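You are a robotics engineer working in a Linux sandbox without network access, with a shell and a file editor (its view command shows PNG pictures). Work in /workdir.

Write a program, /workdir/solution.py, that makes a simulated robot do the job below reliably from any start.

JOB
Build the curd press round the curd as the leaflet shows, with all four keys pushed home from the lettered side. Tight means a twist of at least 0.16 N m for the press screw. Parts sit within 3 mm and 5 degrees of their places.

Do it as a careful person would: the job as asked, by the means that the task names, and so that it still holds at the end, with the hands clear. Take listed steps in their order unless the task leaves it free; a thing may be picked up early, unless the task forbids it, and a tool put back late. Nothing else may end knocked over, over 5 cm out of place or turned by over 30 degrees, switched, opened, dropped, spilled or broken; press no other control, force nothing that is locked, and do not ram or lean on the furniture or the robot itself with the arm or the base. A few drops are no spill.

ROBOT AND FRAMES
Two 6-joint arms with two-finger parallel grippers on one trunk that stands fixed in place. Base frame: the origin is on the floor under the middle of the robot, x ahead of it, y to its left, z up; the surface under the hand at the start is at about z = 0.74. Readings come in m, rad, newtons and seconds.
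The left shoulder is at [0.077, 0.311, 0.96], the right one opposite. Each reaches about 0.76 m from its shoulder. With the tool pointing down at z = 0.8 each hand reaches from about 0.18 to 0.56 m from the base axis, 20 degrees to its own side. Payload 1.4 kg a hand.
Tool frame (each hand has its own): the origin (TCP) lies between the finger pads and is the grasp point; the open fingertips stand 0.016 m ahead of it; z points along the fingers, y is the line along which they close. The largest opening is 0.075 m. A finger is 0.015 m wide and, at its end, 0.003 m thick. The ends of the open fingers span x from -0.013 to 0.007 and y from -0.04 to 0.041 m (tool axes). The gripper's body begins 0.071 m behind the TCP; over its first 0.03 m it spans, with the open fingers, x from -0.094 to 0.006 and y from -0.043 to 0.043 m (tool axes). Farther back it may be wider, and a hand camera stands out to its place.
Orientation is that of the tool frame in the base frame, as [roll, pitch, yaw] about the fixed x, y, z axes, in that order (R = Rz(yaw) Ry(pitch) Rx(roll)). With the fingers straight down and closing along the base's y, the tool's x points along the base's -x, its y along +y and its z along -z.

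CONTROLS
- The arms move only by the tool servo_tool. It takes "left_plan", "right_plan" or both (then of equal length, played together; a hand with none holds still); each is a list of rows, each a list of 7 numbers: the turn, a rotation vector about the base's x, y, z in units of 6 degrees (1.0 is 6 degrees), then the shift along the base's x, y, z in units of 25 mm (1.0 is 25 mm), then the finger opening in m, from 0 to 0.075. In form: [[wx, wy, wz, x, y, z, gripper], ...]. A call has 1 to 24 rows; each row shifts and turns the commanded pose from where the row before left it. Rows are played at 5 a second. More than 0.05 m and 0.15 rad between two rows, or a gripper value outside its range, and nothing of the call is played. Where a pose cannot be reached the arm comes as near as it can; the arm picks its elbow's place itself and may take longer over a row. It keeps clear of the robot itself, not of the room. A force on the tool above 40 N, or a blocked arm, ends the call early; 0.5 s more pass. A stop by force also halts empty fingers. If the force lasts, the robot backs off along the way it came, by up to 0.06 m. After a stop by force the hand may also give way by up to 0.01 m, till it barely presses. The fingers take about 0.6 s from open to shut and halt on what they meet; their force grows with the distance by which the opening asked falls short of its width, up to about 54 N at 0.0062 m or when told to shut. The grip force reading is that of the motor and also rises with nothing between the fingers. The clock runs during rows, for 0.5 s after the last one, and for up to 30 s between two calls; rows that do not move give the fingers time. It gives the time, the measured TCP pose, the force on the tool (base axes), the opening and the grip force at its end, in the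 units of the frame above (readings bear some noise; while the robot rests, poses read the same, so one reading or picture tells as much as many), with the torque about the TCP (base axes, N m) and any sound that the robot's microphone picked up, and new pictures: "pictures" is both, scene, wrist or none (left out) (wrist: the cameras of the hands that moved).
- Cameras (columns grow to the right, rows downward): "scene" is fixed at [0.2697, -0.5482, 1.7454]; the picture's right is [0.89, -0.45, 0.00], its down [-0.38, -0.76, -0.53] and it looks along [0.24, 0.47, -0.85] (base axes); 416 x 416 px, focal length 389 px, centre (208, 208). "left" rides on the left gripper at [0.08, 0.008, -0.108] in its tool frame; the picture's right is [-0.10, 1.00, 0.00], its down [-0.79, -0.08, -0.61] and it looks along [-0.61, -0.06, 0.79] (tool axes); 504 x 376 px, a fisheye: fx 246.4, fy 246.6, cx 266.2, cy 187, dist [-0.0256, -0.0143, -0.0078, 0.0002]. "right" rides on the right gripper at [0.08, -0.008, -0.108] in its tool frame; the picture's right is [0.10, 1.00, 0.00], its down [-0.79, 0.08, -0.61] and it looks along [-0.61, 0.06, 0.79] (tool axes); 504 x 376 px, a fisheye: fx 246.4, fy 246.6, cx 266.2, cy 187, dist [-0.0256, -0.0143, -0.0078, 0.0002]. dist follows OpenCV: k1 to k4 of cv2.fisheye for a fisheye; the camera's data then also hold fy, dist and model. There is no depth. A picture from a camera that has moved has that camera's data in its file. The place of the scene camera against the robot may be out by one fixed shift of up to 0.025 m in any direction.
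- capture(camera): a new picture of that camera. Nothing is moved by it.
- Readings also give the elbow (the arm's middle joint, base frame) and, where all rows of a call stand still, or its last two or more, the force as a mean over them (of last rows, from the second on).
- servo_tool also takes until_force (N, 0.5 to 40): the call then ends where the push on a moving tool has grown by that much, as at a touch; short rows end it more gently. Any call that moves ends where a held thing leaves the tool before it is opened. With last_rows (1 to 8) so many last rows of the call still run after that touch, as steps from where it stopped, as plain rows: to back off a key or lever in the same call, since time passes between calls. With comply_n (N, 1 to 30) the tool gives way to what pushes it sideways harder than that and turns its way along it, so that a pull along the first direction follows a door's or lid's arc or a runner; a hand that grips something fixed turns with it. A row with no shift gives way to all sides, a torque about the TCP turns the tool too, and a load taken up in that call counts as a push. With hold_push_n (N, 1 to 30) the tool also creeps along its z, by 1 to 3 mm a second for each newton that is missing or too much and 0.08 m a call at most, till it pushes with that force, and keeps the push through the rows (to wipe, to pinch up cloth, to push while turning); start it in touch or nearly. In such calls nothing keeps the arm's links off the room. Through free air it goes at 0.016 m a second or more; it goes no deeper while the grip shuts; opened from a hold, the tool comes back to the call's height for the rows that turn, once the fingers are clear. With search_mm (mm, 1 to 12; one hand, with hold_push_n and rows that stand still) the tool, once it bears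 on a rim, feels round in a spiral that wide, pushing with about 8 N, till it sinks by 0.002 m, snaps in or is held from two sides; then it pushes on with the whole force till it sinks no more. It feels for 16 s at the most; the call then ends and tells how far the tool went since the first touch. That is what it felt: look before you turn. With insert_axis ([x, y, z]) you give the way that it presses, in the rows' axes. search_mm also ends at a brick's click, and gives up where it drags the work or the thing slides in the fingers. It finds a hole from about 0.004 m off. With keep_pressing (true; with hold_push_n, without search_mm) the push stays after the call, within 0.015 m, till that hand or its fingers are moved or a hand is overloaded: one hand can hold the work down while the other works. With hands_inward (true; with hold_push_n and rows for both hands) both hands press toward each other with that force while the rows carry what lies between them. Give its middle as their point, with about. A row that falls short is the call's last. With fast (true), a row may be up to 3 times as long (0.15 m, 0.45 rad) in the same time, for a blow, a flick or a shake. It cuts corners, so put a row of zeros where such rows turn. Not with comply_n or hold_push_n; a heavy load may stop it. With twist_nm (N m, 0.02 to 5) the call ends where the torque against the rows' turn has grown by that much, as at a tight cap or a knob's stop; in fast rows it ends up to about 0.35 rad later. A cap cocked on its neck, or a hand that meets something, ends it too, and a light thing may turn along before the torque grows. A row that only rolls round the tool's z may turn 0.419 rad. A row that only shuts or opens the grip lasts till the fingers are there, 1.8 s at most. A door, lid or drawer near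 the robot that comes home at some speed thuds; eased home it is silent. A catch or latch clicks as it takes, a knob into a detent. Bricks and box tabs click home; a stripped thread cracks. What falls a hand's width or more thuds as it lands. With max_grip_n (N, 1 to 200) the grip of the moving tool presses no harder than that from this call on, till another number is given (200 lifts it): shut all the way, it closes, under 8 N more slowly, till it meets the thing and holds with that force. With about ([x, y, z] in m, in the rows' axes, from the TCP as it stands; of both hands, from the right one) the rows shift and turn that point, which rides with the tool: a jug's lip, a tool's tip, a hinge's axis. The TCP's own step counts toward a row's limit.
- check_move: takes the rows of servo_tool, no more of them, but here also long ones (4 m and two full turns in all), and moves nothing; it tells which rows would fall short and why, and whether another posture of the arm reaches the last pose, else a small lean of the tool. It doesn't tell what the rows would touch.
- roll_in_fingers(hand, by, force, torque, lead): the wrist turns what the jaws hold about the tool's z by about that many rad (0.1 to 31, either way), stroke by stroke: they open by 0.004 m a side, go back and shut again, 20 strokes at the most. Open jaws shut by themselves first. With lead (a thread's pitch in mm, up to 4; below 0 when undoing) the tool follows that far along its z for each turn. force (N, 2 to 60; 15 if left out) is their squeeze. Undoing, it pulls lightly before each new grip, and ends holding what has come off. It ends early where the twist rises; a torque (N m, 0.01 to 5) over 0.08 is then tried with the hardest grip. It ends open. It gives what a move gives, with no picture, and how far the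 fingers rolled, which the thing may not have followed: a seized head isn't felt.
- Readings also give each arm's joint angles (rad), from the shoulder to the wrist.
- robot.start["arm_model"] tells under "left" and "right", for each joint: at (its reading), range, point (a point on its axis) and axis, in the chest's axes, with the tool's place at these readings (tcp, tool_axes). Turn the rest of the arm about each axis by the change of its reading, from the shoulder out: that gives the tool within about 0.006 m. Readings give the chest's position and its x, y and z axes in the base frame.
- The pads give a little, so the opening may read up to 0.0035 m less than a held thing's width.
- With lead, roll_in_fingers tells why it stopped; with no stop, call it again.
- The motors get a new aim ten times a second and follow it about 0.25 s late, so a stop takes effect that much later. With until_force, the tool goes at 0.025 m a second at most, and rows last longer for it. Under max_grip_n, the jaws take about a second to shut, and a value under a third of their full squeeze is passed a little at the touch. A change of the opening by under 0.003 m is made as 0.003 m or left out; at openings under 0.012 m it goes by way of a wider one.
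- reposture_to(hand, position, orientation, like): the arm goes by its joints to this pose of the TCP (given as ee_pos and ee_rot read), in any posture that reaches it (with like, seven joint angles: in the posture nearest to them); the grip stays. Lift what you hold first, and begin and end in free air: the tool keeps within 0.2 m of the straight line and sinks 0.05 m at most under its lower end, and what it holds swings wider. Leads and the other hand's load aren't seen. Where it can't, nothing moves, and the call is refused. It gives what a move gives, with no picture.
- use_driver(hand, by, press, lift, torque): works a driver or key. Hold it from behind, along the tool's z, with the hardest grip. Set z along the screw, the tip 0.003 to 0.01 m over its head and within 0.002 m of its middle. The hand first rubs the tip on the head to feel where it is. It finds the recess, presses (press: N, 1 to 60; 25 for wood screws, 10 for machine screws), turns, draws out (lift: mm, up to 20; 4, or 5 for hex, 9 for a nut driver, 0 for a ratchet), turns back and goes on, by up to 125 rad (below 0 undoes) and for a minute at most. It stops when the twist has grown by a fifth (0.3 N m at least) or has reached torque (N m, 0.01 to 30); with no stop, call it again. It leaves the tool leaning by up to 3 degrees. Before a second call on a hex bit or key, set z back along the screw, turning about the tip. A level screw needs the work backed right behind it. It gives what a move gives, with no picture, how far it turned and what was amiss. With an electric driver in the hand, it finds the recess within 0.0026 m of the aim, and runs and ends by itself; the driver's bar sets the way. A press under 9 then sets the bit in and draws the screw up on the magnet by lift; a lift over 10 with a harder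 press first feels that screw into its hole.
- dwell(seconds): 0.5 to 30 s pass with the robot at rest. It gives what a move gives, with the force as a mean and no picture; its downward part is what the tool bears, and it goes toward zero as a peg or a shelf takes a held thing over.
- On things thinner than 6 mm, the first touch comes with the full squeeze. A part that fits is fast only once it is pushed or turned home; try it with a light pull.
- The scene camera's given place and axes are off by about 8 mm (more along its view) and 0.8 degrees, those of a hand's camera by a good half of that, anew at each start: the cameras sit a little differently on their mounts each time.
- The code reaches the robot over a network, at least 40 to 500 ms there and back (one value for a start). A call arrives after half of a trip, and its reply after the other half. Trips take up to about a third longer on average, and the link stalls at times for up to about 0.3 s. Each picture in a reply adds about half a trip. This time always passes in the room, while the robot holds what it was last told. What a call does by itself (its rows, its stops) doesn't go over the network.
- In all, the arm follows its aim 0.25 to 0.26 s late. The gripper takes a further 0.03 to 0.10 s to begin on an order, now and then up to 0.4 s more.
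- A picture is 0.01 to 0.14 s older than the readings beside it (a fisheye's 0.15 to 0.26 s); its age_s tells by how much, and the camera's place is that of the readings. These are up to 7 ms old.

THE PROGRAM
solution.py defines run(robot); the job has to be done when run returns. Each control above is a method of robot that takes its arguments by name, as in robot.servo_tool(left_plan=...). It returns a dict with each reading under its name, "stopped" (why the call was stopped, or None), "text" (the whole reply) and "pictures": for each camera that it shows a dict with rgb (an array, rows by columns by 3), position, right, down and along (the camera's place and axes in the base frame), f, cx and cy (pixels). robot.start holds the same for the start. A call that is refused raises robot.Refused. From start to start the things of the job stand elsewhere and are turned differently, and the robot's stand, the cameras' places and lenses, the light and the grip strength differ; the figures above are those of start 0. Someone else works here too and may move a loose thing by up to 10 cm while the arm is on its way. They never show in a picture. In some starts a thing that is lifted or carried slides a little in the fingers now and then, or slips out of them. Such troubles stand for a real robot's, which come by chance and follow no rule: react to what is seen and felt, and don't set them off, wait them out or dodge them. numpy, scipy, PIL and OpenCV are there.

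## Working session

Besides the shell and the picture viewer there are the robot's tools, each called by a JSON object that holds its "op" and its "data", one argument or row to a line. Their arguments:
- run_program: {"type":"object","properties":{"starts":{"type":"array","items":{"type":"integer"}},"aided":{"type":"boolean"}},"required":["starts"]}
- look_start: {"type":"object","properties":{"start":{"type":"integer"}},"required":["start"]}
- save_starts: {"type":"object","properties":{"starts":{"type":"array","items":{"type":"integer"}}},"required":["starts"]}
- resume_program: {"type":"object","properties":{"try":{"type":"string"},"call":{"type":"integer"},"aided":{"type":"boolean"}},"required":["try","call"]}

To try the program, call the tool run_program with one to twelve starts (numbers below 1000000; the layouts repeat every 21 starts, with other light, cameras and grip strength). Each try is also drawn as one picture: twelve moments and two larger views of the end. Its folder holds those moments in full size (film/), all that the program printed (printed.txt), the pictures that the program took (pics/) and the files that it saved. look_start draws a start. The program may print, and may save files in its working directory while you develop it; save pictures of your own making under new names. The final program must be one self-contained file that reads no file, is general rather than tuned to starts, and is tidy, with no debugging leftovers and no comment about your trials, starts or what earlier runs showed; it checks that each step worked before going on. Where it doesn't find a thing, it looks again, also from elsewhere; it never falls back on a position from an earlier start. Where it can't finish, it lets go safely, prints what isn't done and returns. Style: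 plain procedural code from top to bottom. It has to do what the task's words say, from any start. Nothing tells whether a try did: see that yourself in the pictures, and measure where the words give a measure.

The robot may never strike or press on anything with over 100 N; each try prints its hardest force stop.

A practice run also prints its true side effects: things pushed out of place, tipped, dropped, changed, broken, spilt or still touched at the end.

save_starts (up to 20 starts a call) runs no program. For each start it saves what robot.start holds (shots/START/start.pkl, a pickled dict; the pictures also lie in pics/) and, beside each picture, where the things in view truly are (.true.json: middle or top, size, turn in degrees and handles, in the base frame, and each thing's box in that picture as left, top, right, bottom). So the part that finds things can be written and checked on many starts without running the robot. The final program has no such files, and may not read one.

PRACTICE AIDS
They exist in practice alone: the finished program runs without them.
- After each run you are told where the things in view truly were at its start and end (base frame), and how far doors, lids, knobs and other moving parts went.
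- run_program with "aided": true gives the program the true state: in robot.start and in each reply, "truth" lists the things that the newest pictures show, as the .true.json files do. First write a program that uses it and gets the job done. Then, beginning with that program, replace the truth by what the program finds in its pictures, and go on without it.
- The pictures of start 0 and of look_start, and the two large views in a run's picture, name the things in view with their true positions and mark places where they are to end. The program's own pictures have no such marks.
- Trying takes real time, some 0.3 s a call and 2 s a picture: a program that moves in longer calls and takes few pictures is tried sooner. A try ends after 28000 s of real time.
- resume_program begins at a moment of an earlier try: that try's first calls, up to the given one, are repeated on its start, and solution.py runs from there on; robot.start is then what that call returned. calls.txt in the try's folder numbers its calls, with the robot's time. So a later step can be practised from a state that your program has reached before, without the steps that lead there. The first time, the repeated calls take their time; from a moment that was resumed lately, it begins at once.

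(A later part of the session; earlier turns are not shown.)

```bash
cd /workdir && cat src/a_geom.py src/b_shapes.py src/c_parts.py
```

```text
"""Builds the curd press of the leaflet round the curd.

Every part is found by fitting its edges in the pictures of the hand cameras. One Kalman filter holds
the poses of the parts and the errors of the arms, so that each part is put in its place relative to
what it has to fit into. Poses are 4 x 4 matrices, in m and rad.
"""
import itertools
from types import SimpleNamespace

import cv2
import numpy as np
from scipy.optimize import linprog
from scipy.spatial.transform import Rotation

cv2.setNumThreads(1)

MM = 0.001
DEG = np.pi / 180
TABLE = 0.74
TRAY = 0.75
HANDS = ("left", "right")
SIDE = {"left": 1, "right": -1}
BOTH = (-1, 1)
X, Y, Z = np.eye(3)
DOWN = np.diag([-1.0, 1.0, -1.0])

job = SimpleNamespace()


class Trouble(Exception):
    """A step that did not work."""


# ---------------------------------------------------------------- poses (one, or arrays of them)

def round_axis(axis, angle):
    R = np.zeros(np.shape(angle) + (3, 3))
    i, j = (axis + 1) % 3, (axis + 2) % 3
    R[..., axis, axis] = 1
    R[..., i, i] = R[..., j, j] = np.cos(angle)
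    R[..., j, i] = np.sin(angle)
    R[..., i, j] = -R[..., j, i]
    return R


def rx(angle):
    return round_axis(0, angle)


def ry(angle):
    return round_axis(1, angle)


def rz(angle):
    return round_axis(2, angle)


def turn(vector):
    return Rotation.from_rotvec(vector).as_matrix()


def turn_of(R):
    return Rotation.from_matrix(R).as_rotvec()


def frame(p=(0, 0, 0), R=np.eye(3)):
    T = np.zeros(np.broadcast_shapes(np.shape(p)[:-1], np.shape(R)[:-2]) + (4, 4))
    T[..., :3, :3], T[..., :3, 3], T[..., 3, 3] = R, p, 1
    return T


def inv(T):
    R = np.swapaxes(T[..., :3, :3], -1, -2)
    return frame(-(R @ T[..., :3, 3:])[..., 0], R)


def carry(T, points):
    points = np.asarray(points, float)
    return points @ np.swapaxes(T[..., :3, :3], -1, -2) + (T[..., :3, 3] if points.ndim == 1 else T[..., None, :3, 3])


def shifted(T, by):
    return frame(T[..., :3, 3] + by, T[..., :3, :3])


def nudged(T, six):
    """T turned about its own origin by the first three of six and shifted by the rest, in the outer axes."""
    return frame(T[..., :3, 3] + six[..., 3:], turn(six[..., :3]) @ T[..., :3, :3])


def gap(A, B):
    """The nudge that takes A to B."""
    return np.concatenate([turn_of(B[..., :3, :3] @ np.swapaxes(A[..., :3, :3], -1, -2)), B[..., :3, 3] - A[..., :3, 3]], -1)


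def between(A, B, count):
    return nudged(A, np.linspace(0, 1, count)[:, None] * gap(A, B))


def pivot(point, vector):
    """The motion that turns by a rotation vector about a point."""
    return frame(point, turn(vector)) @ frame(-np.asarray(point, float))


def yaw_of(T):
    return np.arctan2(T[1, 0], T[0, 0])


def wrap(angle, period=2 * np.pi):
    return (angle + period / 2) % period - period / 2


def norm(v):
    return np.linalg.norm(v, axis=-1)


def unit(v):
    return v / (norm(v)[..., None] + 1e-12)


def aim(yaw, lean=0.0, roll=0.0):
    """Tool orientation, from degrees: fingers down, leaning by lean toward the direction yaw, then rolled."""
    return rz(yaw * DEG) @ ry(-lean * DEG) @ rz(roll * DEG) @ DOWN


# ---------------------------------------------------------------- the arms' kinematics

JOINT_LOW = np.array([-2.58, -1.53, 0.24, -1.536, 0.035, -2.059])
JOINT_HIGH = np.array([3.01, 2.05, 3.05, 1.536, 3.107, 2.059])
JOINT_STIFFNESS = np.array([80, 80, 80, 10, 10, 10])
JOINT_STICKING = np.array([3, 6.5, 1.2, 1.5, 4, 3.3]) * 1e-3
UPPER_ARM = np.array([0, 0, 0.264])
FOREARM = np.array([0.245, 0, 0.06])
WRIST = 0.074
WRIST_TO_TCP = np.array([0.044, 0, 0.1663])


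def chain(side, q):
    """The joints' axes and points on them, and the tool's pose, all from the shoulder."""
    R = rz(-side * q[..., 0])
    p = 0.02 * R[..., 0]
    axes, points = [-side * R[..., 2]], [0 * p]
    for angle, link in ((q[..., 1], UPPER_ARM), (q[..., 2] - np.pi / 2, FOREARM), (q[..., 3] - np.pi / 2, -WRIST * Z)):
        axes.append(R[..., 1])
        points.append(p)
        R = R @ ry(angle)
        p = p + R @ link
    axes.append(side * R[..., 0])
    R = R @ rx(side * (q[..., 4] - np.pi / 2))
    axes.append(side * R[..., 2])
    R = R @ rz(side * q[..., 5]) @ DOWN
    return np.stack(axes, -2), np.stack(points + [p, p], -2), frame(p + R @ WRIST_TO_TCP, R)


def joints_for(side, T):
    """Joint angles for a tool pose given from the shoulder; NaN where the arm is too short."""
    w = T[..., :3, 3] - T[..., :3, :3] @ WRIST_TO_TCP
    heading = np.arctan2(w[..., 1], w[..., 0])
    M = rz(-heading) @ T[..., :3, :3] @ DOWN
    pitch = np.arctan2(M[..., 0, 2], M[..., 2, 2])
    x, z = np.hypot(w[..., 0], w[..., 1]) - 0.02 + WRIST * np.sin(pitch), w[..., 2] + WRIST * np.cos(pitch)
    a, b = norm(UPPER_ARM), norm(FOREARM)
    cosine = (x * x + z * z - a * a - b * b) / (2 * a * b)
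    bend = np.arccos(np.where(np.abs(cosine) < 1, cosine, np.nan))
    lift = np.arctan2(x, z) - np.arctan2(b * np.sin(bend), a + b * cosine)
    elbow = bend + np.arctan2(FOREARM[2], FOREARM[0])
    return np.stack([-side * heading, lift, elbow, pitch - lift - elbow + np.pi,
                     np.pi / 2 - side * np.arcsin(np.clip(M[..., 1, 2], -1, 1)), side * np.arctan2(M[..., 1, 0], M[..., 1, 1])], -1)


def leeway(q):
    """How far the nearest joint is from its limit, or the arm from being stretched; below 0 out of reach."""
    free = np.minimum(np.minimum(q - JOINT_LOW, JOINT_HIGH - q).min(-1), 0.5 * (q[..., 2] - 0.4))
    return np.nan_to_num(np.minimum(free, 1.25 - np.abs(q[..., 4] - np.pi / 2)), nan=-1.0)


def nominal_mount(side):
    along = unit(np.array([-0.61, -0.061 * side, 0.79]))
    right = np.array([-0.1 * side, 1, 0])
    right = unit(right - along * (right @ along))
    return frame([0.08, 0.008 * side, -0.108], np.column_stack([right, np.cross(along, right), along]))


# ---------------------------------------------------------------- shapes of the parts (sizes in mm)

def block(length, width, bottom, top, x=0.0, y=0.0):
    return np.array([[x - length / 2, y - width / 2, bottom], [x + length / 2, y + width / 2, top]]) * MM


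def merged_boxes(full, grid):
    """Few boxes that together cover the filled cells of a grid."""
    left, boxes = full.copy(), []
    while left.any():
        low = np.argwhere(left)[0]
        high = low + 1
        for axis in range(3):
            while high[axis] < full.shape[axis]:
                high[axis] += 1
                if not full[tuple(map(slice, low, high))].all():
                    high[axis] -= 1
                    break
        left[tuple(map(slice, low, high))] = False
        boxes.append([[grid[a][low[a]] for a in range(3)], [grid[a][high[a]] for a in range(3)]])
    return np.array(boxes)


def shape(blocks, holes=(), rounds=(), lines=(), skip=(), step=2.0, fillet=0.0):
    """Edge points and solid boxes of a part made of blocks less holes, plus upright cylinders.

    rounds are (x, y, radius, bottom, top); one with bottom == top is only a circle. lines are further
    edges, and no edges are kept inside the blocks of skip. A single block may have its edges rounded by fillet.
    """
    points, tangents, weights, boxes = [], [], [], []

    def add_line(a, b, weight):
        n = max(1, round(norm(b - a) / (step * MM)))
        points.extend(a + (b - a) * (np.arange(n)[:, None] + 0.5) / n)
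        tangents.extend([(b - a) / n] * n)
        weights.extend([weight] * n)

    if len(blocks):
        grid = [np.unique(np.round([b[:, a] for b in (*blocks, *holes)], 6)) for a in range(3)]
        middles = np.stack(np.meshgrid(*[(g[1:] + g[:-1]) / 2 for g in grid], indexing="ij"), -1)
        full = inside(middles, blocks) & ~inside(middles, holes)
        boxes = list(merged_boxes(full, grid))
        for axis in range(3):
            order = [axis, (axis + 1) % 3, (axis + 2) % 3]
            cells = np.pad(full.transpose(order), ((0, 0), (1, 1), (1, 1))).astype(int)
            around = cells[:, 1:, 1:] + cells[:, :-1, 1:] + cells[:, 1:, :-1] + cells[:, :-1, :-1]
            for count, weight in ((1, 1.0), (3, 0.3)):
                change = np.diff(np.pad(around == count, ((1, 1), (0, 0), (0, 0))).astype(int), axis=0)
                starts, ends = (np.argwhere(change.transpose(1, 2, 0) == c) for c in (1, -1))
                for (j, k, first), (_, _, last) in zip(starts, ends):
                    a, b = np.zeros((2, 3))
                    a[order] = grid[axis][first], grid[order[1]][j], grid[order[2]][k]
                    b[order] = grid[axis][last], grid[order[1]][j], grid[order[2]][k]
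                    add_line(a, b, weight)
    for a, b in lines:
        add_line(np.array(a) * MM, np.array(b) * MM, 1.0)
    tubes = []
    for x, y, radius, bottom, top in rounds:
        n = max(16, round(2 * np.pi * radius / step))
        ring = np.column_stack([np.cos(np.arange(n) * 2 * np.pi / n), np.sin(np.arange(n) * 2 * np.pi / n), np.zeros(n)])
        for z, weight in {bottom: 0.5, top: 1.0}.items():
            points.extend((ring * radius + [x, y, z]) * MM)
            tangents.extend(np.cross(Z, ring) * radius * MM * 2 * np.pi / n)
            weights.extend([weight] * n)
        if top > bottom:
            tubes.append(np.array([x, y, radius, bottom, top]) * MM)
            boxes += [block(2 * radius * np.cos(a), 2 * radius * np.sin(a), bottom, top, x, y) for a in np.array([15, 45, 75]) * DEG]
    points, boxes = np.array(points), np.array(boxes)
    keep = ~inside(points, skip)
    return SimpleNamespace(points=points[keep], tangents=np.array(tangents)[keep], weights=np.array(weights)[keep],
                           boxes=boxes, tubes=tubes, low=boxes[:, 0].min(0), high=boxes[:, 1].max(0),
                           skin=skin_of(boxes, 2.5 * step * MM), fillet=fillet * MM)


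def corners_of(boxes):
    return np.array([list(itertools.product(*box.T)) for box in boxes])


def middle_of(form):
    return (form.low + form.high) / 2


def laden(form, loads):
    """A shape together with others that stand square on it."""
    parts = [(form, np.eye(4))] + loads
    return SimpleNamespace(**{
        **vars(form), "points": np.vstack([carry(T, part.points) for part, T in parts]),
        "tangents": np.vstack([part.tangents @ T[:3, :3].T for part, T in parts]), "weights": np.concatenate([part.weights for part, _ in parts]),
        "boxes": np.sort(np.concatenate([carry(T, part.boxes) for part, T in parts]), 1)})


def skin_of(boxes, step):
    """Points spread over the outer faces of boxes."""
    points = []
    for (low, high), axis, end in itertools.product(boxes, range(3), range(2)):
        ticks = [a + (b - a) * (np.arange(n) + 0.5) / n for a, b, n in zip(low, high, np.ceil((high - low) / step).astype(int))]
        ticks[axis] = [high[axis] + 0.05 * MM if end else low[axis] - 0.05 * MM]
        points.extend(itertools.product(*ticks))
    points = np.array(points)
    return points[~inside(points, boxes)]


def inside(points, boxes):
    result = np.zeros(points.shape[:-1], bool)
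    for low, high in boxes:
        result |= ((points >= low - 1e-7) & (points <= high + 1e-7)).all(-1)
    return result
def key_shape(shank):
    """A key along y, from the shoulder of its head; the tip is tapered."""
    taper = [((4 * a, shank - 5, 4 * b), (2.2 * a, shank, 2.2 * b)) for a in BOTH for b in BOTH]
    return shape([block(16, 22, -8, 8, y=-11), block(8, shank - 5, -4, 4, y=(shank - 5) / 2), block(4.4, 5, -2.2, 2.2, y=shank - 2.5)],
                 lines=taper, skip=[block(9, 4.9, -5, 5, y=shank - 5 + 2.45)])


def square(size, z):
    return [((a * size / 2, b * size / 2, z), (-b * size / 2, a * size / 2, z)) for a in BOTH for b in BOTH]


BASE = shape([block(270, 130, -40, 0)],
             [block(26.6, 26.6, -32, 1, x=100 * s) for s in BOTH] + [block(140.6, 14.4, -12, 1, y=37.4 * s) for s in BOTH]
             + [block(89, 62, -3, 1)] + [block(9, 110, -23.2, -14.2, x=100 * s, y=-20) for s in BOTH], step=4)
PLATE = shape([block(88, 57, 0, 11)], [block(3, 70, 8, 12, x=12.1 * (i - 2.5)) for i in range(6)])
PLATE.weights[(np.abs(PLATE.points[:, :2]) < np.array([43, 28]) * MM).all(1)] *= 0.3
CURD = shape([block(84, 54, 0, 40)], skip=[block(9, 9, z - 4.5, z + 4.5, 42 * a, 27 * b) for a in BOTH for b in BOTH for z in (0, 40)], fillet=4)
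SIDE_BOARD = shape([block(140, 14, 0, 74)], [block(10.8, 10, -1, 75, x=50 * s, y=7) for s in BOTH])
END_BOARD = shape([block(10, 70, 0, 62)])
FOLLOWER = shape([block(88, 59, 0, 10)], rounds=[(0, 0, 16, 10, 31), (0, 0, 9.3, 31, 31)])
PAD = shape([], rounds=[(0, 0, 9, 0, 19)])
UPRIGHT = shape([block(26, 26, 0, 132.5), block(18, 18, 132.5, 174), block(12, 12, 174, 178)],
                [block(9, 40, z - 4.5, z + 4.5) for z in (13, 159.5)], skip=[block(20, 20, 173.9, 177.9)])
LONG_KEY = key_shape(88)
SHORT_KEY = key_shape(42)
BEAM = shape([block(250, 40, 0, 22)], [block(19, 19, -1, 23, x=100 * s) for s in BOTH], [(0, 0, 7.9, 22, 22)], square(22, 22), step=3)
SCREW = shape([block(55.5, 13, 46, 64)], rounds=[(0, 0, 7, 0, 38), (0, 0, 11.5, 38, 46)])
HOLDER = shape([], rounds=[(0, 0, 14, 0, 20), (0, 0, 7.8, 20, 20)])
TRAYS = {"left": shape([block(276.6, 291.3, -10, 0)], step=5), "right": shape([block(283, 288.6, -10, 0)], step=5)}
CLEATS = {"left": [block(26, 32, 0, 12, x, y) for x in (56.3, 111.3) for y in (65, -90.5)],
          "right": [block(6, 22, 0, 4, x, y) for x, y in ((-32, 114.6), (-32, 64.6), (-76, 14.6), (-76, -35.4))]}

FLAT = np.eye(3)
ON_SIDE = rx(90 * DEG)
ALONG_X = rz(-90 * DEG)


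def kind(form, colour, *rests):
    """rests: the ways a part may lie, each as its orientation, the heights of its outlines in mm and its period in degrees."""
    return SimpleNamespace(form=form, colour=colour, rests=rests)


KINDS = {
    "left tray": kind(TRAYS["left"], "pale", (rz(-30 * DEG), [5], 60)),
    "right tray": kind(TRAYS["right"], "pale", (rz(-30 * DEG), [5], 60)),
    "base": kind(BASE, "oak", (FLAT, [40], 180)),
    "beam": kind(BEAM, "walnut", (FLAT, [21], 180)),
    "long key": kind(LONG_KEY, "red", (FLAT, [11], 360)),
    "short key": kind(SHORT_KEY, "blue", (FLAT, [11], 360)),
    "curd": kind(CURD, "white", (FLAT, [39], 180)),
    "plate": kind(PLATE, "walnut", (FLAT, [7.9], 180)),
    "side board": kind(SIDE_BOARD, "oak", (FLAT, [73], 360)),
    "end board": kind(END_BOARD, "walnut", (FLAT, [61], 180)),
    "upright": kind(UPRIGHT, "oak", (ON_SIDE @ rz(90 * DEG), [21], 360)),
    "follower": kind(FOLLOWER, "oak", (FLAT, [9, 30], 180)),
    "holder": kind(HOLDER, "oak", (FLAT, [19], 1)),
    "screw": kind(SCREW, "black", (ON_SIDE, [11], 360), (FLAT, [62], 180)),
    "pad": kind(PAD, "brass", (FLAT, [18], 1), (ON_SIDE, [9], 180))}

# The racks and rests of the trays: what each is made for, where (mm) and how turned.
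RACKS = {
    "left": [(name, (x, y, 0), R) for name, y, R in (("side board", 65, ALONG_X), ("end board", -90.5, FLAT)) for x in (56.3, 111.3)],
    "right": [("long key", (-108, y, 8), ALONG_X) for y in (114.6, 64.6)] + [("short key", (-108, y, 8), ALONG_X) for y in (14.6, -35.4)]
    + [("upright", (x, 124.4, 13), ON_SIDE @ rz(90 * DEG)) for x in (0, 52)] + [("holder", (-87.4, -98.8, 0), FLAT)]}
```

```bash
cd /workdir && cat src/d_vision.py src/e_hand.py src/f_state.py
```

```text
# ---------------------------------------------------------------- pictures

MIX = np.array([[0.35, 0.45, 0.2], [0.9, -0.9, 0], [0.3, 0.3, -0.6]], np.float32)


def bulge(view, angle):
    k, square = view.dist, np.minimum(angle, 1.3) ** 2
    return 1 + square * (k[0] + square * (k[1] + square * (k[2] + square * k[3])))


def pixels(view, points):
    """Where points, given in the camera's frame, lie in the picture."""
    x, y, z = points[..., 0], points[..., 1], points[..., 2]
    r = np.hypot(x, y) + 1e-12
    angle = np.arctan2(r, z)
    scale = angle * bulge(view, angle) / r
    return np.stack([x * scale, y * scale], -1) * view.focal + view.centre


def rays(view, uv):
    """Unit directions, in the camera's frame, of places in the picture."""
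    xy = (np.asarray(uv, float) - view.centre) / view.focal
    r = np.hypot(xy[..., 0], xy[..., 1]) + 1e-12
    angle = r
    for _ in range(6):
        angle = r / bulge(view, angle)
    return np.concatenate([xy * (np.sin(angle) / r)[..., None], np.cos(angle)[..., None]], -1)


def sample(image, uv):
    uv = np.asarray(uv, np.float32)
    flat = uv.reshape(-1, 2)
    padded = np.zeros((len(flat) // 256 + 1, 256, 2), np.float32)
    padded.reshape(-1, 2)[:len(flat)] = flat
    values = cv2.remap(image, padded, None, cv2.INTER_LINEAR)
    return values.reshape(-1, *image.shape[2:])[:len(flat)].reshape(*uv.shape[:-1], *image.shape[2:])


def make_view(picture):
    """A picture with its camera's data and its gradients of brightness and colour."""
    rgb = np.asarray(picture["rgb"], np.float32)
    axes = np.column_stack([picture["right"], picture["down"], picture["along"]])
    view = SimpleNamespace(
        rgb=np.asarray(picture["rgb"], np.uint8), dist=picture.get("dist"),
        focal=np.array([picture["f"], picture.get("fy", picture["f"])]), centre=np.array([picture["cx"], picture["cy"]]) - 0.5,
        pose=frame(picture["position"], Rotation.from_matrix(axes).as_matrix()))
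    soft = cv2.GaussianBlur(rgb, (0, 0), 0.7)
    channels = cv2.transform(soft, MIX)
    level = cv2.GaussianBlur(channels[..., 0], (0, 0), 2.0)[..., None] + 40
    du, dv = (cv2.resize(cv2.Scharr(channels, -1, *order, scale=1 / 32) / level, None, fx=2, fy=2, interpolation=cv2.INTER_CUBIC)
              for order in ((1, 0), (0, 1)))
    view.slopes = cv2.merge([cv2.transform(product, np.ones((1, 3))) for product in (du * du, du * dv, dv * dv)])
    view.clear = np.zeros(rgb.shape[:2], np.uint8)
    view.clear[3:-3, 3:-3] = 1
    v, u = np.indices(rgb.shape[:2])
    view.clear[np.hypot(u - view.centre[0], v - view.centre[1]) > 250] = 0
    return view


def is_clear(view, uv):
    return sample(view.clear, uv) > 0


def edge_strength(view, uv, normals):
    """How sharply the picture changes across the normals at uv, less its change along the edge."""
    uu, mixed, vv = np.moveaxis(sample(view.slopes, 2 * uv + 0.5), -1, 0)
    nu, nv = normals[..., 0].astype(np.float32), normals[..., 1].astype(np.float32)
    across = uu * nu ** 2 + mixed * (2 * nu * nv) + vv * nv ** 2
    return np.sqrt(np.maximum(3 * across - 2 * (uu + vv), 0))


# ---------------------------------------------------------------- fitting a shape to a picture

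EDGE_FLOOR = 0.025


def hidden_by(boxes, eye, points, margin):
    """Which points the boxes, grown by margin, hide from the eye (or each from its own eye); all in one frame."""
    steps = (1 / (points - eye + 1e-12)).astype(np.float32).T
    low, high = ((side[..., None] - np.atleast_2d(eye).T).astype(np.float32) for side in (boxes[:, 0] - margin, boxes[:, 1] + margin))
    enter, leave = 0.0, 1.0
    for axis in range(3):
        a, b = low[:, axis] * steps[axis], high[:, axis] * steps[axis]
        enter, leave = np.maximum(enter, np.minimum(a, b)), np.minimum(leave, np.maximum(a, b))
    return (enter < leave).any(0)


def rounded(form, eye, points, tangents, weights):
    """Where the edges of a block show to the eye if they are rounded off."""
    outward = np.sign(points - middle_of(form)) * (tangents == 0)
    core = points - form.fillet * outward
    rim = unit(np.cross(tangents, core - eye))
    rim *= np.sign((rim * outward).sum(1))[:, None]
    contour = (rim * outward >= -0.1).all(1)
    return core + form.fillet * np.where(contour[:, None], rim, unit(outward)), tangents, weights * np.where(contour, 1, 0.15)


def outline(view, form, T, others=(), margin=1.0 * MM):
    """The edge points of form at T that view can see: points and tangents in form's frame, and weights."""
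    eye = carry(inv(T), view.pose[:3, 3])
    points, tangents, weights = [form.points], [form.tangents], [form.weights]
    for x, y, radius, bottom, top in form.tubes:
        bearing = np.arctan2(eye[1] - y, eye[0] - x)
        spread = np.arccos(min(1.0, radius / np.hypot(eye[0] - x, eye[1] - y)))
        n = max(2, round((top - bottom) / (2 * MM)))
        for a in (bearing - spread, bearing + spread):
            points.append([[x + radius * np.cos(a), y + radius * np.sin(a), bottom + (top - bottom) * (i + 0.5) / n] for i in range(n)])
            tangents.append([Z * (top - bottom) / n] * n)
            weights.append(np.ones(n))
    points, tangents, weights = (np.concatenate(a) for a in (points, tangents, weights))
    seen = np.flatnonzero(is_clear(view, pixels(view, carry(inv(view.pose) @ T, points))))
    seen = seen[~hidden_by(form.boxes, eye, points[seen], -0.1 * MM)]
    for other, place in others:
        into = inv(place) @ T
        bounds = np.array([[other.low, other.high]])
        near = seen[hidden_by(bounds, carry(into, eye), carry(into, points[seen]), margin)]
        if len(near):
            seen = np.setdiff1d(seen, near[hidden_by(other.boxes, carry(into, eye), carry(into, points[near]), margin)])
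    edges = points[seen], tangents[seen], weights[seen]
    return rounded(form, eye, *edges) if form.fillet else edges


def drawn(view, T, points, tangents):
    """Pixels, unit normals and lengths in pixels of edge pieces."""
    into = inv(view.pose) @ T
    uv = pixels(view, carry(into, points))
    along = pixels(view, carry(into, points + tangents * 0.1)) - uv
    length = np.hypot(along[:, 0], along[:, 1]) + 1e-9
    return uv, np.column_stack([-along[:, 1], along[:, 0]]) / length[:, None], length * 10


def edge_peaks(view, uv, normals, reach):
    """Offsets and merits of the picture's edges along each normal, within reach pixels."""
    step = 0.5 if reach < 5 else 1.0
    offsets = np.arange(-reach - step, reach + 1.5 * step, step)
    offsets = offsets.astype(np.float32)
    places = np.stack([uv[:, a, None].astype(np.float32) + offsets * normals[:, a, None].astype(np.float32) for a in (0, 1)], -1)
    s = edge_strength(view, places, normals[:, None])
    before, middle, after = s[:, :-2], s[:, 1:-1], s[:, 2:]
    peak = (middle > before) & (middle >= after) & is_clear(view, places[:, 1:-1])
    fine = np.clip((before - after) / np.minimum(2 * (before - 2 * middle + after), -1e-9), -0.5, 0.5)
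    return offsets[1:-1] + fine * step, peak * middle ** 2 / (middle ** 2 + EDGE_FLOOR ** 2) * np.sqrt(0.3 + np.minimum(middle / 0.15, 0.7))


def jacobian(view, T, points, normals):
    """How far each edge point moves along its normal for a nudge of T."""
    arms = points @ T[:3, :3].T
    seen = carry(inv(view.pose), arms + T[:3, 3])
    uv = pixels(view, seen)
    pull = np.column_stack([((pixels(view, seen + 1e-5 * axis) - uv) * normals).sum(1) for axis in view.pose[:3, :3]]) / 1e-5
    return np.column_stack([np.cross(arms, pull), pull])


def firmness(turns, shifts, axes=None):
    """The information matrix of a pose known within turns (degrees) and shifts (mm) along the axes."""
    R = np.kron(np.eye(2), np.eye(3) if axes is None else axes[:3, :3])
    return R @ np.diag(np.r_[np.ones(3) * turns * DEG, np.ones(3) * shifts * MM] ** -2) @ R.T


def match(view, form, T, others=()):
    """The share of the visible outline that lies on edges of the picture, and its length in pixels."""
    points, tangents, weights = outline(view, form, T, others)
    if len(points) < 4:
        return 0.0, 0.0
    uv, normals, length = drawn(view, T, points, tangents)
    offsets, merit = edge_peaks(view, uv, normals, 2)
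    weights = weights * length
    return float((merit * np.exp(-offsets ** 2 / 2)).max(1) @ weights / weights.sum()), float(weights.sum())


def fit(view, form, T, known, others=(), blurs=(4, 2.5, 1.5, 1.0, 0.7), prior=None):
    """Move form from T till its outline lies on the picture's edges; known tells how firm the prior pose is."""
    prior = T if prior is None else prior
    info = known
    for blur in blurs:
        points, tangents, weights = outline(view, form, T, others)
        if len(points) < 6:
            break
        uv, normals, length = drawn(view, T, points, tangents)
        offsets, merit = edge_peaks(view, uv, normals, int(np.ceil(2.5 * blur)))
        J = jacobian(view, T, points, normals)
        weights = weights * np.minimum(length, 4) / 8
        off, move = gap(prior, T), np.zeros(6)
        for _ in range(5):
            rest = offsets - (J @ move).astype(np.float32)[:, None]
            share = merit * np.exp(-np.minimum(rest ** 2 / (2 * blur ** 2), 30))
            share /= share.sum(1, keepdims=True) + 0.15
            w = weights / max(0.4, 0.5 * blur) ** 2
            info = known + J.T @ (J * (w * share.sum(1))[:, None])
            move = np.linalg.solve(info, J.T @ (w * (share * offsets).sum(1)) - known @ off)
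        T = nudged(T, move)
    score, length = match(view, form, T, others)
    off = gap(prior, T)
    return SimpleNamespace(pose=T, score=score, length=length, info=info, strain=float(off @ known @ off))


def slides(view, form, T, reach, others=(), count=3):
    """The few shifts of form across the line of sight, within reach pixels, that best match the picture."""
    points, tangents, weights = outline(view, form, T, others)
    if len(points) < 6:
        return [T]
    some = slice(None, None, max(1, len(points) // 150))
    uv, normals, length = drawn(view, T, points[some], tangents[some])
    steps = np.arange(-reach, reach + 1, 1.5)
    grid = np.stack(np.meshgrid(steps, steps), -1)
    places = uv.astype(np.float32) + grid[:, :, None].astype(np.float32)
    s = edge_strength(view, places, normals)
    merit = np.where(is_clear(view, places), s / (s + 2 * EDGE_FLOOR), 0.2) @ (weights[some] * length)
    merit = merit.astype(np.float32)
    peaks = np.argwhere(merit >= cv2.dilate(merit, np.ones((3, 3))))
    peaks = sorted(peaks, key=lambda p: -merit[tuple(p)])[:count]
    middle = carry(inv(view.pose) @ T, points.mean(0))
    at = pixels(view, middle)
    return [shifted(T, view.pose[:3, :3] @ (rays(view, at + grid[tuple(p)]) * norm(middle) - middle)) for p in peaks]


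def locate(view, form, T, known, others=(), reach=12):
    """fit, begun at several places round T; the best of them."""
    blurs = (3, 2, 1.5) if reach < 20 else (6, 4.5, 3, 2, 1.5)
    fits = [fit(view, form, start, known, others, blurs, T) for start in slides(view, form, T, reach, others)]
    return fit(view, form, max(fits, key=lambda f: f.score - 0.004 * f.strain).pose, known, others, (1.0, 0.7), T)


# ---------------------------------------------------------------- the gripper in its own camera

FINGER_OUTLINES = np.array([
    [[-48, 1.0, -41], [-40.9, 1.7, -26.2], [-6.3, 0.1, 14.2], [7.5, 0.2, 16.3], [7.8, 2.0, 15.5], [8.0, 6.3, -12.7], [8.7, 23.2, -54.2], [8.3, 23.7, -62]],
    [[-46.7, 1.9, -32.4], [-28, 1.0, -10.3], [-9.7, 0.0, 11.8], [7.5, 0.2, 16.3], [7.8, 2.0, 15.5], [8.1, 6.7, -12.9], [8.1, 22.3, -50.1], [5.1, 24.4, -64.8]]])


def finger_outlines(arm):
    """The two fingers' outlines, as their camera sees them, in mm in the tool's frame."""
    return [(line + [0, arm.width / MM / 2, 0]) * [1, s * arm.side, 1] for line, s in zip(FINGER_OUTLINES, BOTH)]


def mask_gripper(view, arm):
    def trace(line):
        points = np.concatenate([np.linspace(a, b, 5) for a, b in zip(line, line[1:])])
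        return np.round(pixels(view, carry(inv(arm.camera.local), points * MM))).astype(np.int32)

    covered = np.zeros_like(view.clear)
    for line in finger_outlines(arm):
        cv2.fillPoly(covered, [trace(np.vstack([line, line[-1] - 15 * Z, line[0] - 15 * Z]))], 1)
    rail = trace(np.array([[6, y, -62] for y in (-200, -50, 0, 50, 200)]))
    cv2.fillPoly(covered, [np.vstack([rail, [[600, 500], [-100, 500]]]).astype(np.int32)], 1)
    view.clear[cv2.dilate(covered, cv2.getStructuringElement(cv2.MORPH_ELLIPSE, (7, 7))) > 0] = 0


# ---------------------------------------------------------------- what is known: a tree of poses and their joint covariance

SKEW = 1.5 * DEG
WOBBLE = 0.35 * DEG


class Node(SimpleNamespace):
    """A pose in the tree; it equals only itself."""
    __eq__, __hash__ = object.__eq__, object.__hash__


def spread(turns, shifts, axes=np.eye(3)):
    """The covariance of a pose known within turns (degrees) and shifts (mm) along the axes."""
    R = np.kron(np.eye(2), axes[:3, :3])
    return R @ np.diag(np.r_[np.ones(3) * turns * DEG, np.ones(3) * shifts * MM] ** 2) @ R.T


def add_node(parent, local, covariance, **more):
    first = len(job.covariance)
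    job.covariance = np.pad(job.covariance, (0, len(covariance)))
    job.covariance[first:, first:] = covariance
    job.nodes.append(Node(parent=parent, local=local, slot=slice(first, len(job.covariance)), errors=None, **more))
    return job.nodes[-1]


def add_arm(name):
    """An arm hangs on a shoulder and carries a camera; each of its joints reads off by a fixed and a changing angle."""
    side = SIDE[name]
    shoulder = add_node(None, frame([0.06, 0.3 * side, 0.96], rx(0.3 * DEG * side) @ ry(-0.7 * DEG)), spread(0.5, 3))
    arm = add_node(shoulder, None, np.diag(np.repeat([SKEW, WOBBLE], 6) ** 2), name=name, side=side, held=None, view=None)
    arm.errors = np.zeros(12)
    arm.camera = add_node(arm, nominal_mount(side), spread(0.5, 4.5))
    return arm


def attach(thing, parent, local, covariance):
    """Forget all that was known of where a thing is, and put it anew on a parent (None: the room)."""
    job.covariance[thing.slot] = job.covariance[:, thing.slot] = 0
    job.covariance[thing.slot, thing.slot] = covariance
    thing.parent, thing.local = parent, local


def loosen(thing, covariance):
    job.covariance[thing.slot, thing.slot] += covariance


def true_joints(arm, q):
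    return q + arm.errors[:6] + arm.errors[6:]


def pose_of(node):
    if node is None:
        return np.eye(4)
    return pose_of(node.parent) @ (node.local if node.errors is None else chain(node.side, true_joints(node, node.q))[2])


def lever(offset):
    """What a nudge of a rigid body amounts to at a point that lies off its origin."""
    M = np.eye(6)
    M[3:, :3] = np.cross(np.eye(3), offset).T
    return M


def joint_jacobian(side, q):
    axes, points, T = chain(side, q)
    return np.swapaxes(np.concatenate([axes, np.cross(axes, T[..., None, :3, 3] - points)], -1), -1, -2)


def sensitivity(node, point):
    """How each unknown nudges a node, taken at a point that rides with it."""
    J = np.zeros((6, len(job.covariance)))
    while node is not None:
        own = lever(point - pose_of(node)[:3, 3]) @ np.kron(np.eye(2), pose_of(node.parent)[:3, :3])
        J[:, node.slot] = own if node.errors is None else np.tile(own @ joint_jacobian(node.side, true_joints(node, node.q)), 2)
        node = node.parent
    return J


def relation(node, other, point=None):
    """The sensitivity and the covariance of a node's pose relative to another."""
    point = pose_of(node)[:3, 3] if point is None else point
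    H = sensitivity(node, point) - sensitivity(other, point)
    return H, H @ job.covariance @ H.T


def learn(H, before, off, after):
    """Take in that a relation, known within before, has turned out to be off by off, within after."""
    gain = job.covariance @ H.T @ np.linalg.inv(before)
    job.covariance -= gain @ (before - after) @ gain.T
    job.covariance = (job.covariance + job.covariance.T) / 2
    change = gain @ off
    for node in job.nodes:
        if node.errors is not None:
            node.errors = node.errors + change[node.slot]
        elif node.local is not None:
            node.local = nudged(node.local, change[node.slot])


def age_wobble(arm):
    """What was learnt of the changing part of an arm's errors fades as its posture changes."""
    keep = np.exp(-0.5 * (norm(arm.q - arm.q_seen) / 0.8) ** 2 - 0.008 * (norm(arm.q - arm.q_seen) > 0.002))
    rows = np.arange(arm.slot.start + 6, arm.slot.stop)
    arm.errors[6:] *= keep
    job.covariance[rows] *= keep
    job.covariance[:, rows] *= keep
    job.covariance[rows, rows] += (1 - keep ** 2) * WOBBLE ** 2
    arm.q_seen = arm.q


def take_readings(reply):
    for arm in job.arms:
        read = frame(reply[arm.name + "_ee_pos"], Rotation.from_euler("xyz", reply[arm.name + "_ee_rot"]).as_matrix())
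        arm.q = joints_for(arm.side, shifted(read, -np.array([0.06, 0.3 * arm.side, 0.96])))
        if np.isnan(arm.q).any():
            arm.q = np.delete(reply[arm.name + "_joint angles"], 2)
        arm.width = reply[arm.name + "_gripper_width"]
        arm.force = np.array(reply[arm.name + "_contact_force"])
        arm.torque = np.array(reply[arm.name + "_ft_torque"])


# ---------------------------------------------------------------- seeing things

def take_view(arm, picture):
    age_wobble(arm)
    arm.view = make_view(picture)
    other = other_arm(arm)
    arm.view.camera, arm.view.screens = arm.camera, arm_solids(other, other.q, other.width)
    mask_gripper(arm.view, arm)


def edges_only(points, tangents, weights):
    return SimpleNamespace(points=points, tangents=tangents, weights=weights, boxes=np.zeros((0, 2, 3)), tubes=[], fillet=0)


def find_camera(arm, picture):
    """Learn how the camera sits on the gripper from the outline of the fingers."""
    fingers = shape([block(1, 1, -200, -199)], lines=[pair for line in finger_outlines(arm) for pair in zip(line, line[1:])])
    view, tool = make_view(picture), pose_of(arm)
    view.pose = pose_of(arm.camera)
    H, before = relation(arm, arm.camera)
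    before += spread(0.4, [0.3, 0.3, 0.6], tool)
    found = locate(view, fingers, tool, np.linalg.inv(before), reach=24)
    learn(H, before, gap(tool, found.pose), np.linalg.inv(found.info))


def known_things():
    return [thing for thing in job.things if thing.local is not None]


def in_the_way(thing, view):
    """The other things, with their poses, that may hide a part of this one."""
    points = carry(pose_of(thing), thing.form.points[::max(1, len(thing.form.points) // 80)])
    others = [(other.form, pose_of(other)) for other in known_things() if other is not thing] + view.screens
    return [(form, T) for form, T in others
            if hidden_by(np.array([[form.low, form.high]]), carry(inv(T), view.pose[:3, 3]), carry(inv(T), points), 8 * MM).any()]


def expectation(view, thing, point):
    """The relation of a thing to a camera, with what no picture can tell added to its covariance."""
    H, covariance = relation(thing, view.camera, point)
    sight = point - view.pose[:3, 3]
    covariance += spread(0.15, 0.1 + 0.7 * norm(sight))
    covariance[3:, 3:] += np.outer(sight, sight) * 0.003 ** 2
    return H, covariance


def doubt_in_pixels(view, covariance, T, point):
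    """How far a point that rides with a pose may be from where it is expected in a picture."""
    sight = point - view.pose[:3, 3]
    across = (np.eye(3) - np.outer(unit(sight), unit(sight))) @ lever(point - T[:3, 3])[3:]
    return np.sqrt(np.linalg.eigvalsh(across @ covariance @ across.T)[-1]) / norm(sight) * view.focal[0]


def get_bearings(view):
    """Learn roughly where a camera is from all the things at rest that it sees, taken as one."""
    view.pose = pose_of(view.camera)
    seen = []
    for thing in known_things():
        T = pose_of(thing)
        if thing.parent not in job.arms and is_clear(view, pixels(view, carry(inv(view.pose) @ T, thing.form.points[::5]))).any():
            points, tangents, weights = outline(view, thing.form, T, in_the_way(thing, view))
            seen.append((weights @ drawn(view, T, points, tangents)[2], thing, carry(T, points), tangents @ T[:3, :3].T, weights))
    if sum(item[0] for item in seen) < 150:
        return
    anchor = max(seen, key=lambda item: item[0])[1]
    points, tangents, weights = (np.concatenate([item[i] for item in seen]) for i in (2, 3, 4))
    T, thin = frame(points.mean(0)), len(points) // 700 + 1
    H, before = expectation(view, anchor, T[:3, 3])
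    doubt = doubt_in_pixels(view, before, T, T[:3, 3])
    if doubt > 1.5:
        scene = edges_only(points[::thin] - T[:3, 3], tangents[::thin] * thin, weights[::thin])
        found = locate(view, scene, T, np.linalg.inv(before), reach=min(30, 6 + 3 * doubt))
        if found.score > 0.3:
            seen_to = np.linalg.inv(np.linalg.inv(found.info - np.linalg.inv(before) + firmness(30, 300)) + spread(0.3, 0.8))
            after = np.linalg.inv(np.linalg.inv(before) + seen_to)
            learn(H, before, gap(T, found.pose), after)


def sighting(view, thing):
    """Fit a thing in a picture, near where it is believed to be."""
    view.pose, T = pose_of(view.camera), pose_of(thing)
    H, before = expectation(view, thing, T[:3, 3])
    doubt = doubt_in_pixels(view, before, T, carry(T, middle_of(thing.form)))
    others = in_the_way(thing, view)
    if doubt > 2:
        found = locate(view, thing.form, T, np.linalg.inv(before), others, min(30, 3 + 2 * doubt))
    else:
        found = fit(view, thing.form, T, np.linalg.inv(before), others, (3, 2, 1.5, 1.0, 0.7))
    found.lesson = H, before, gap(T, found.pose), np.linalg.inv(found.info)
    return found
```

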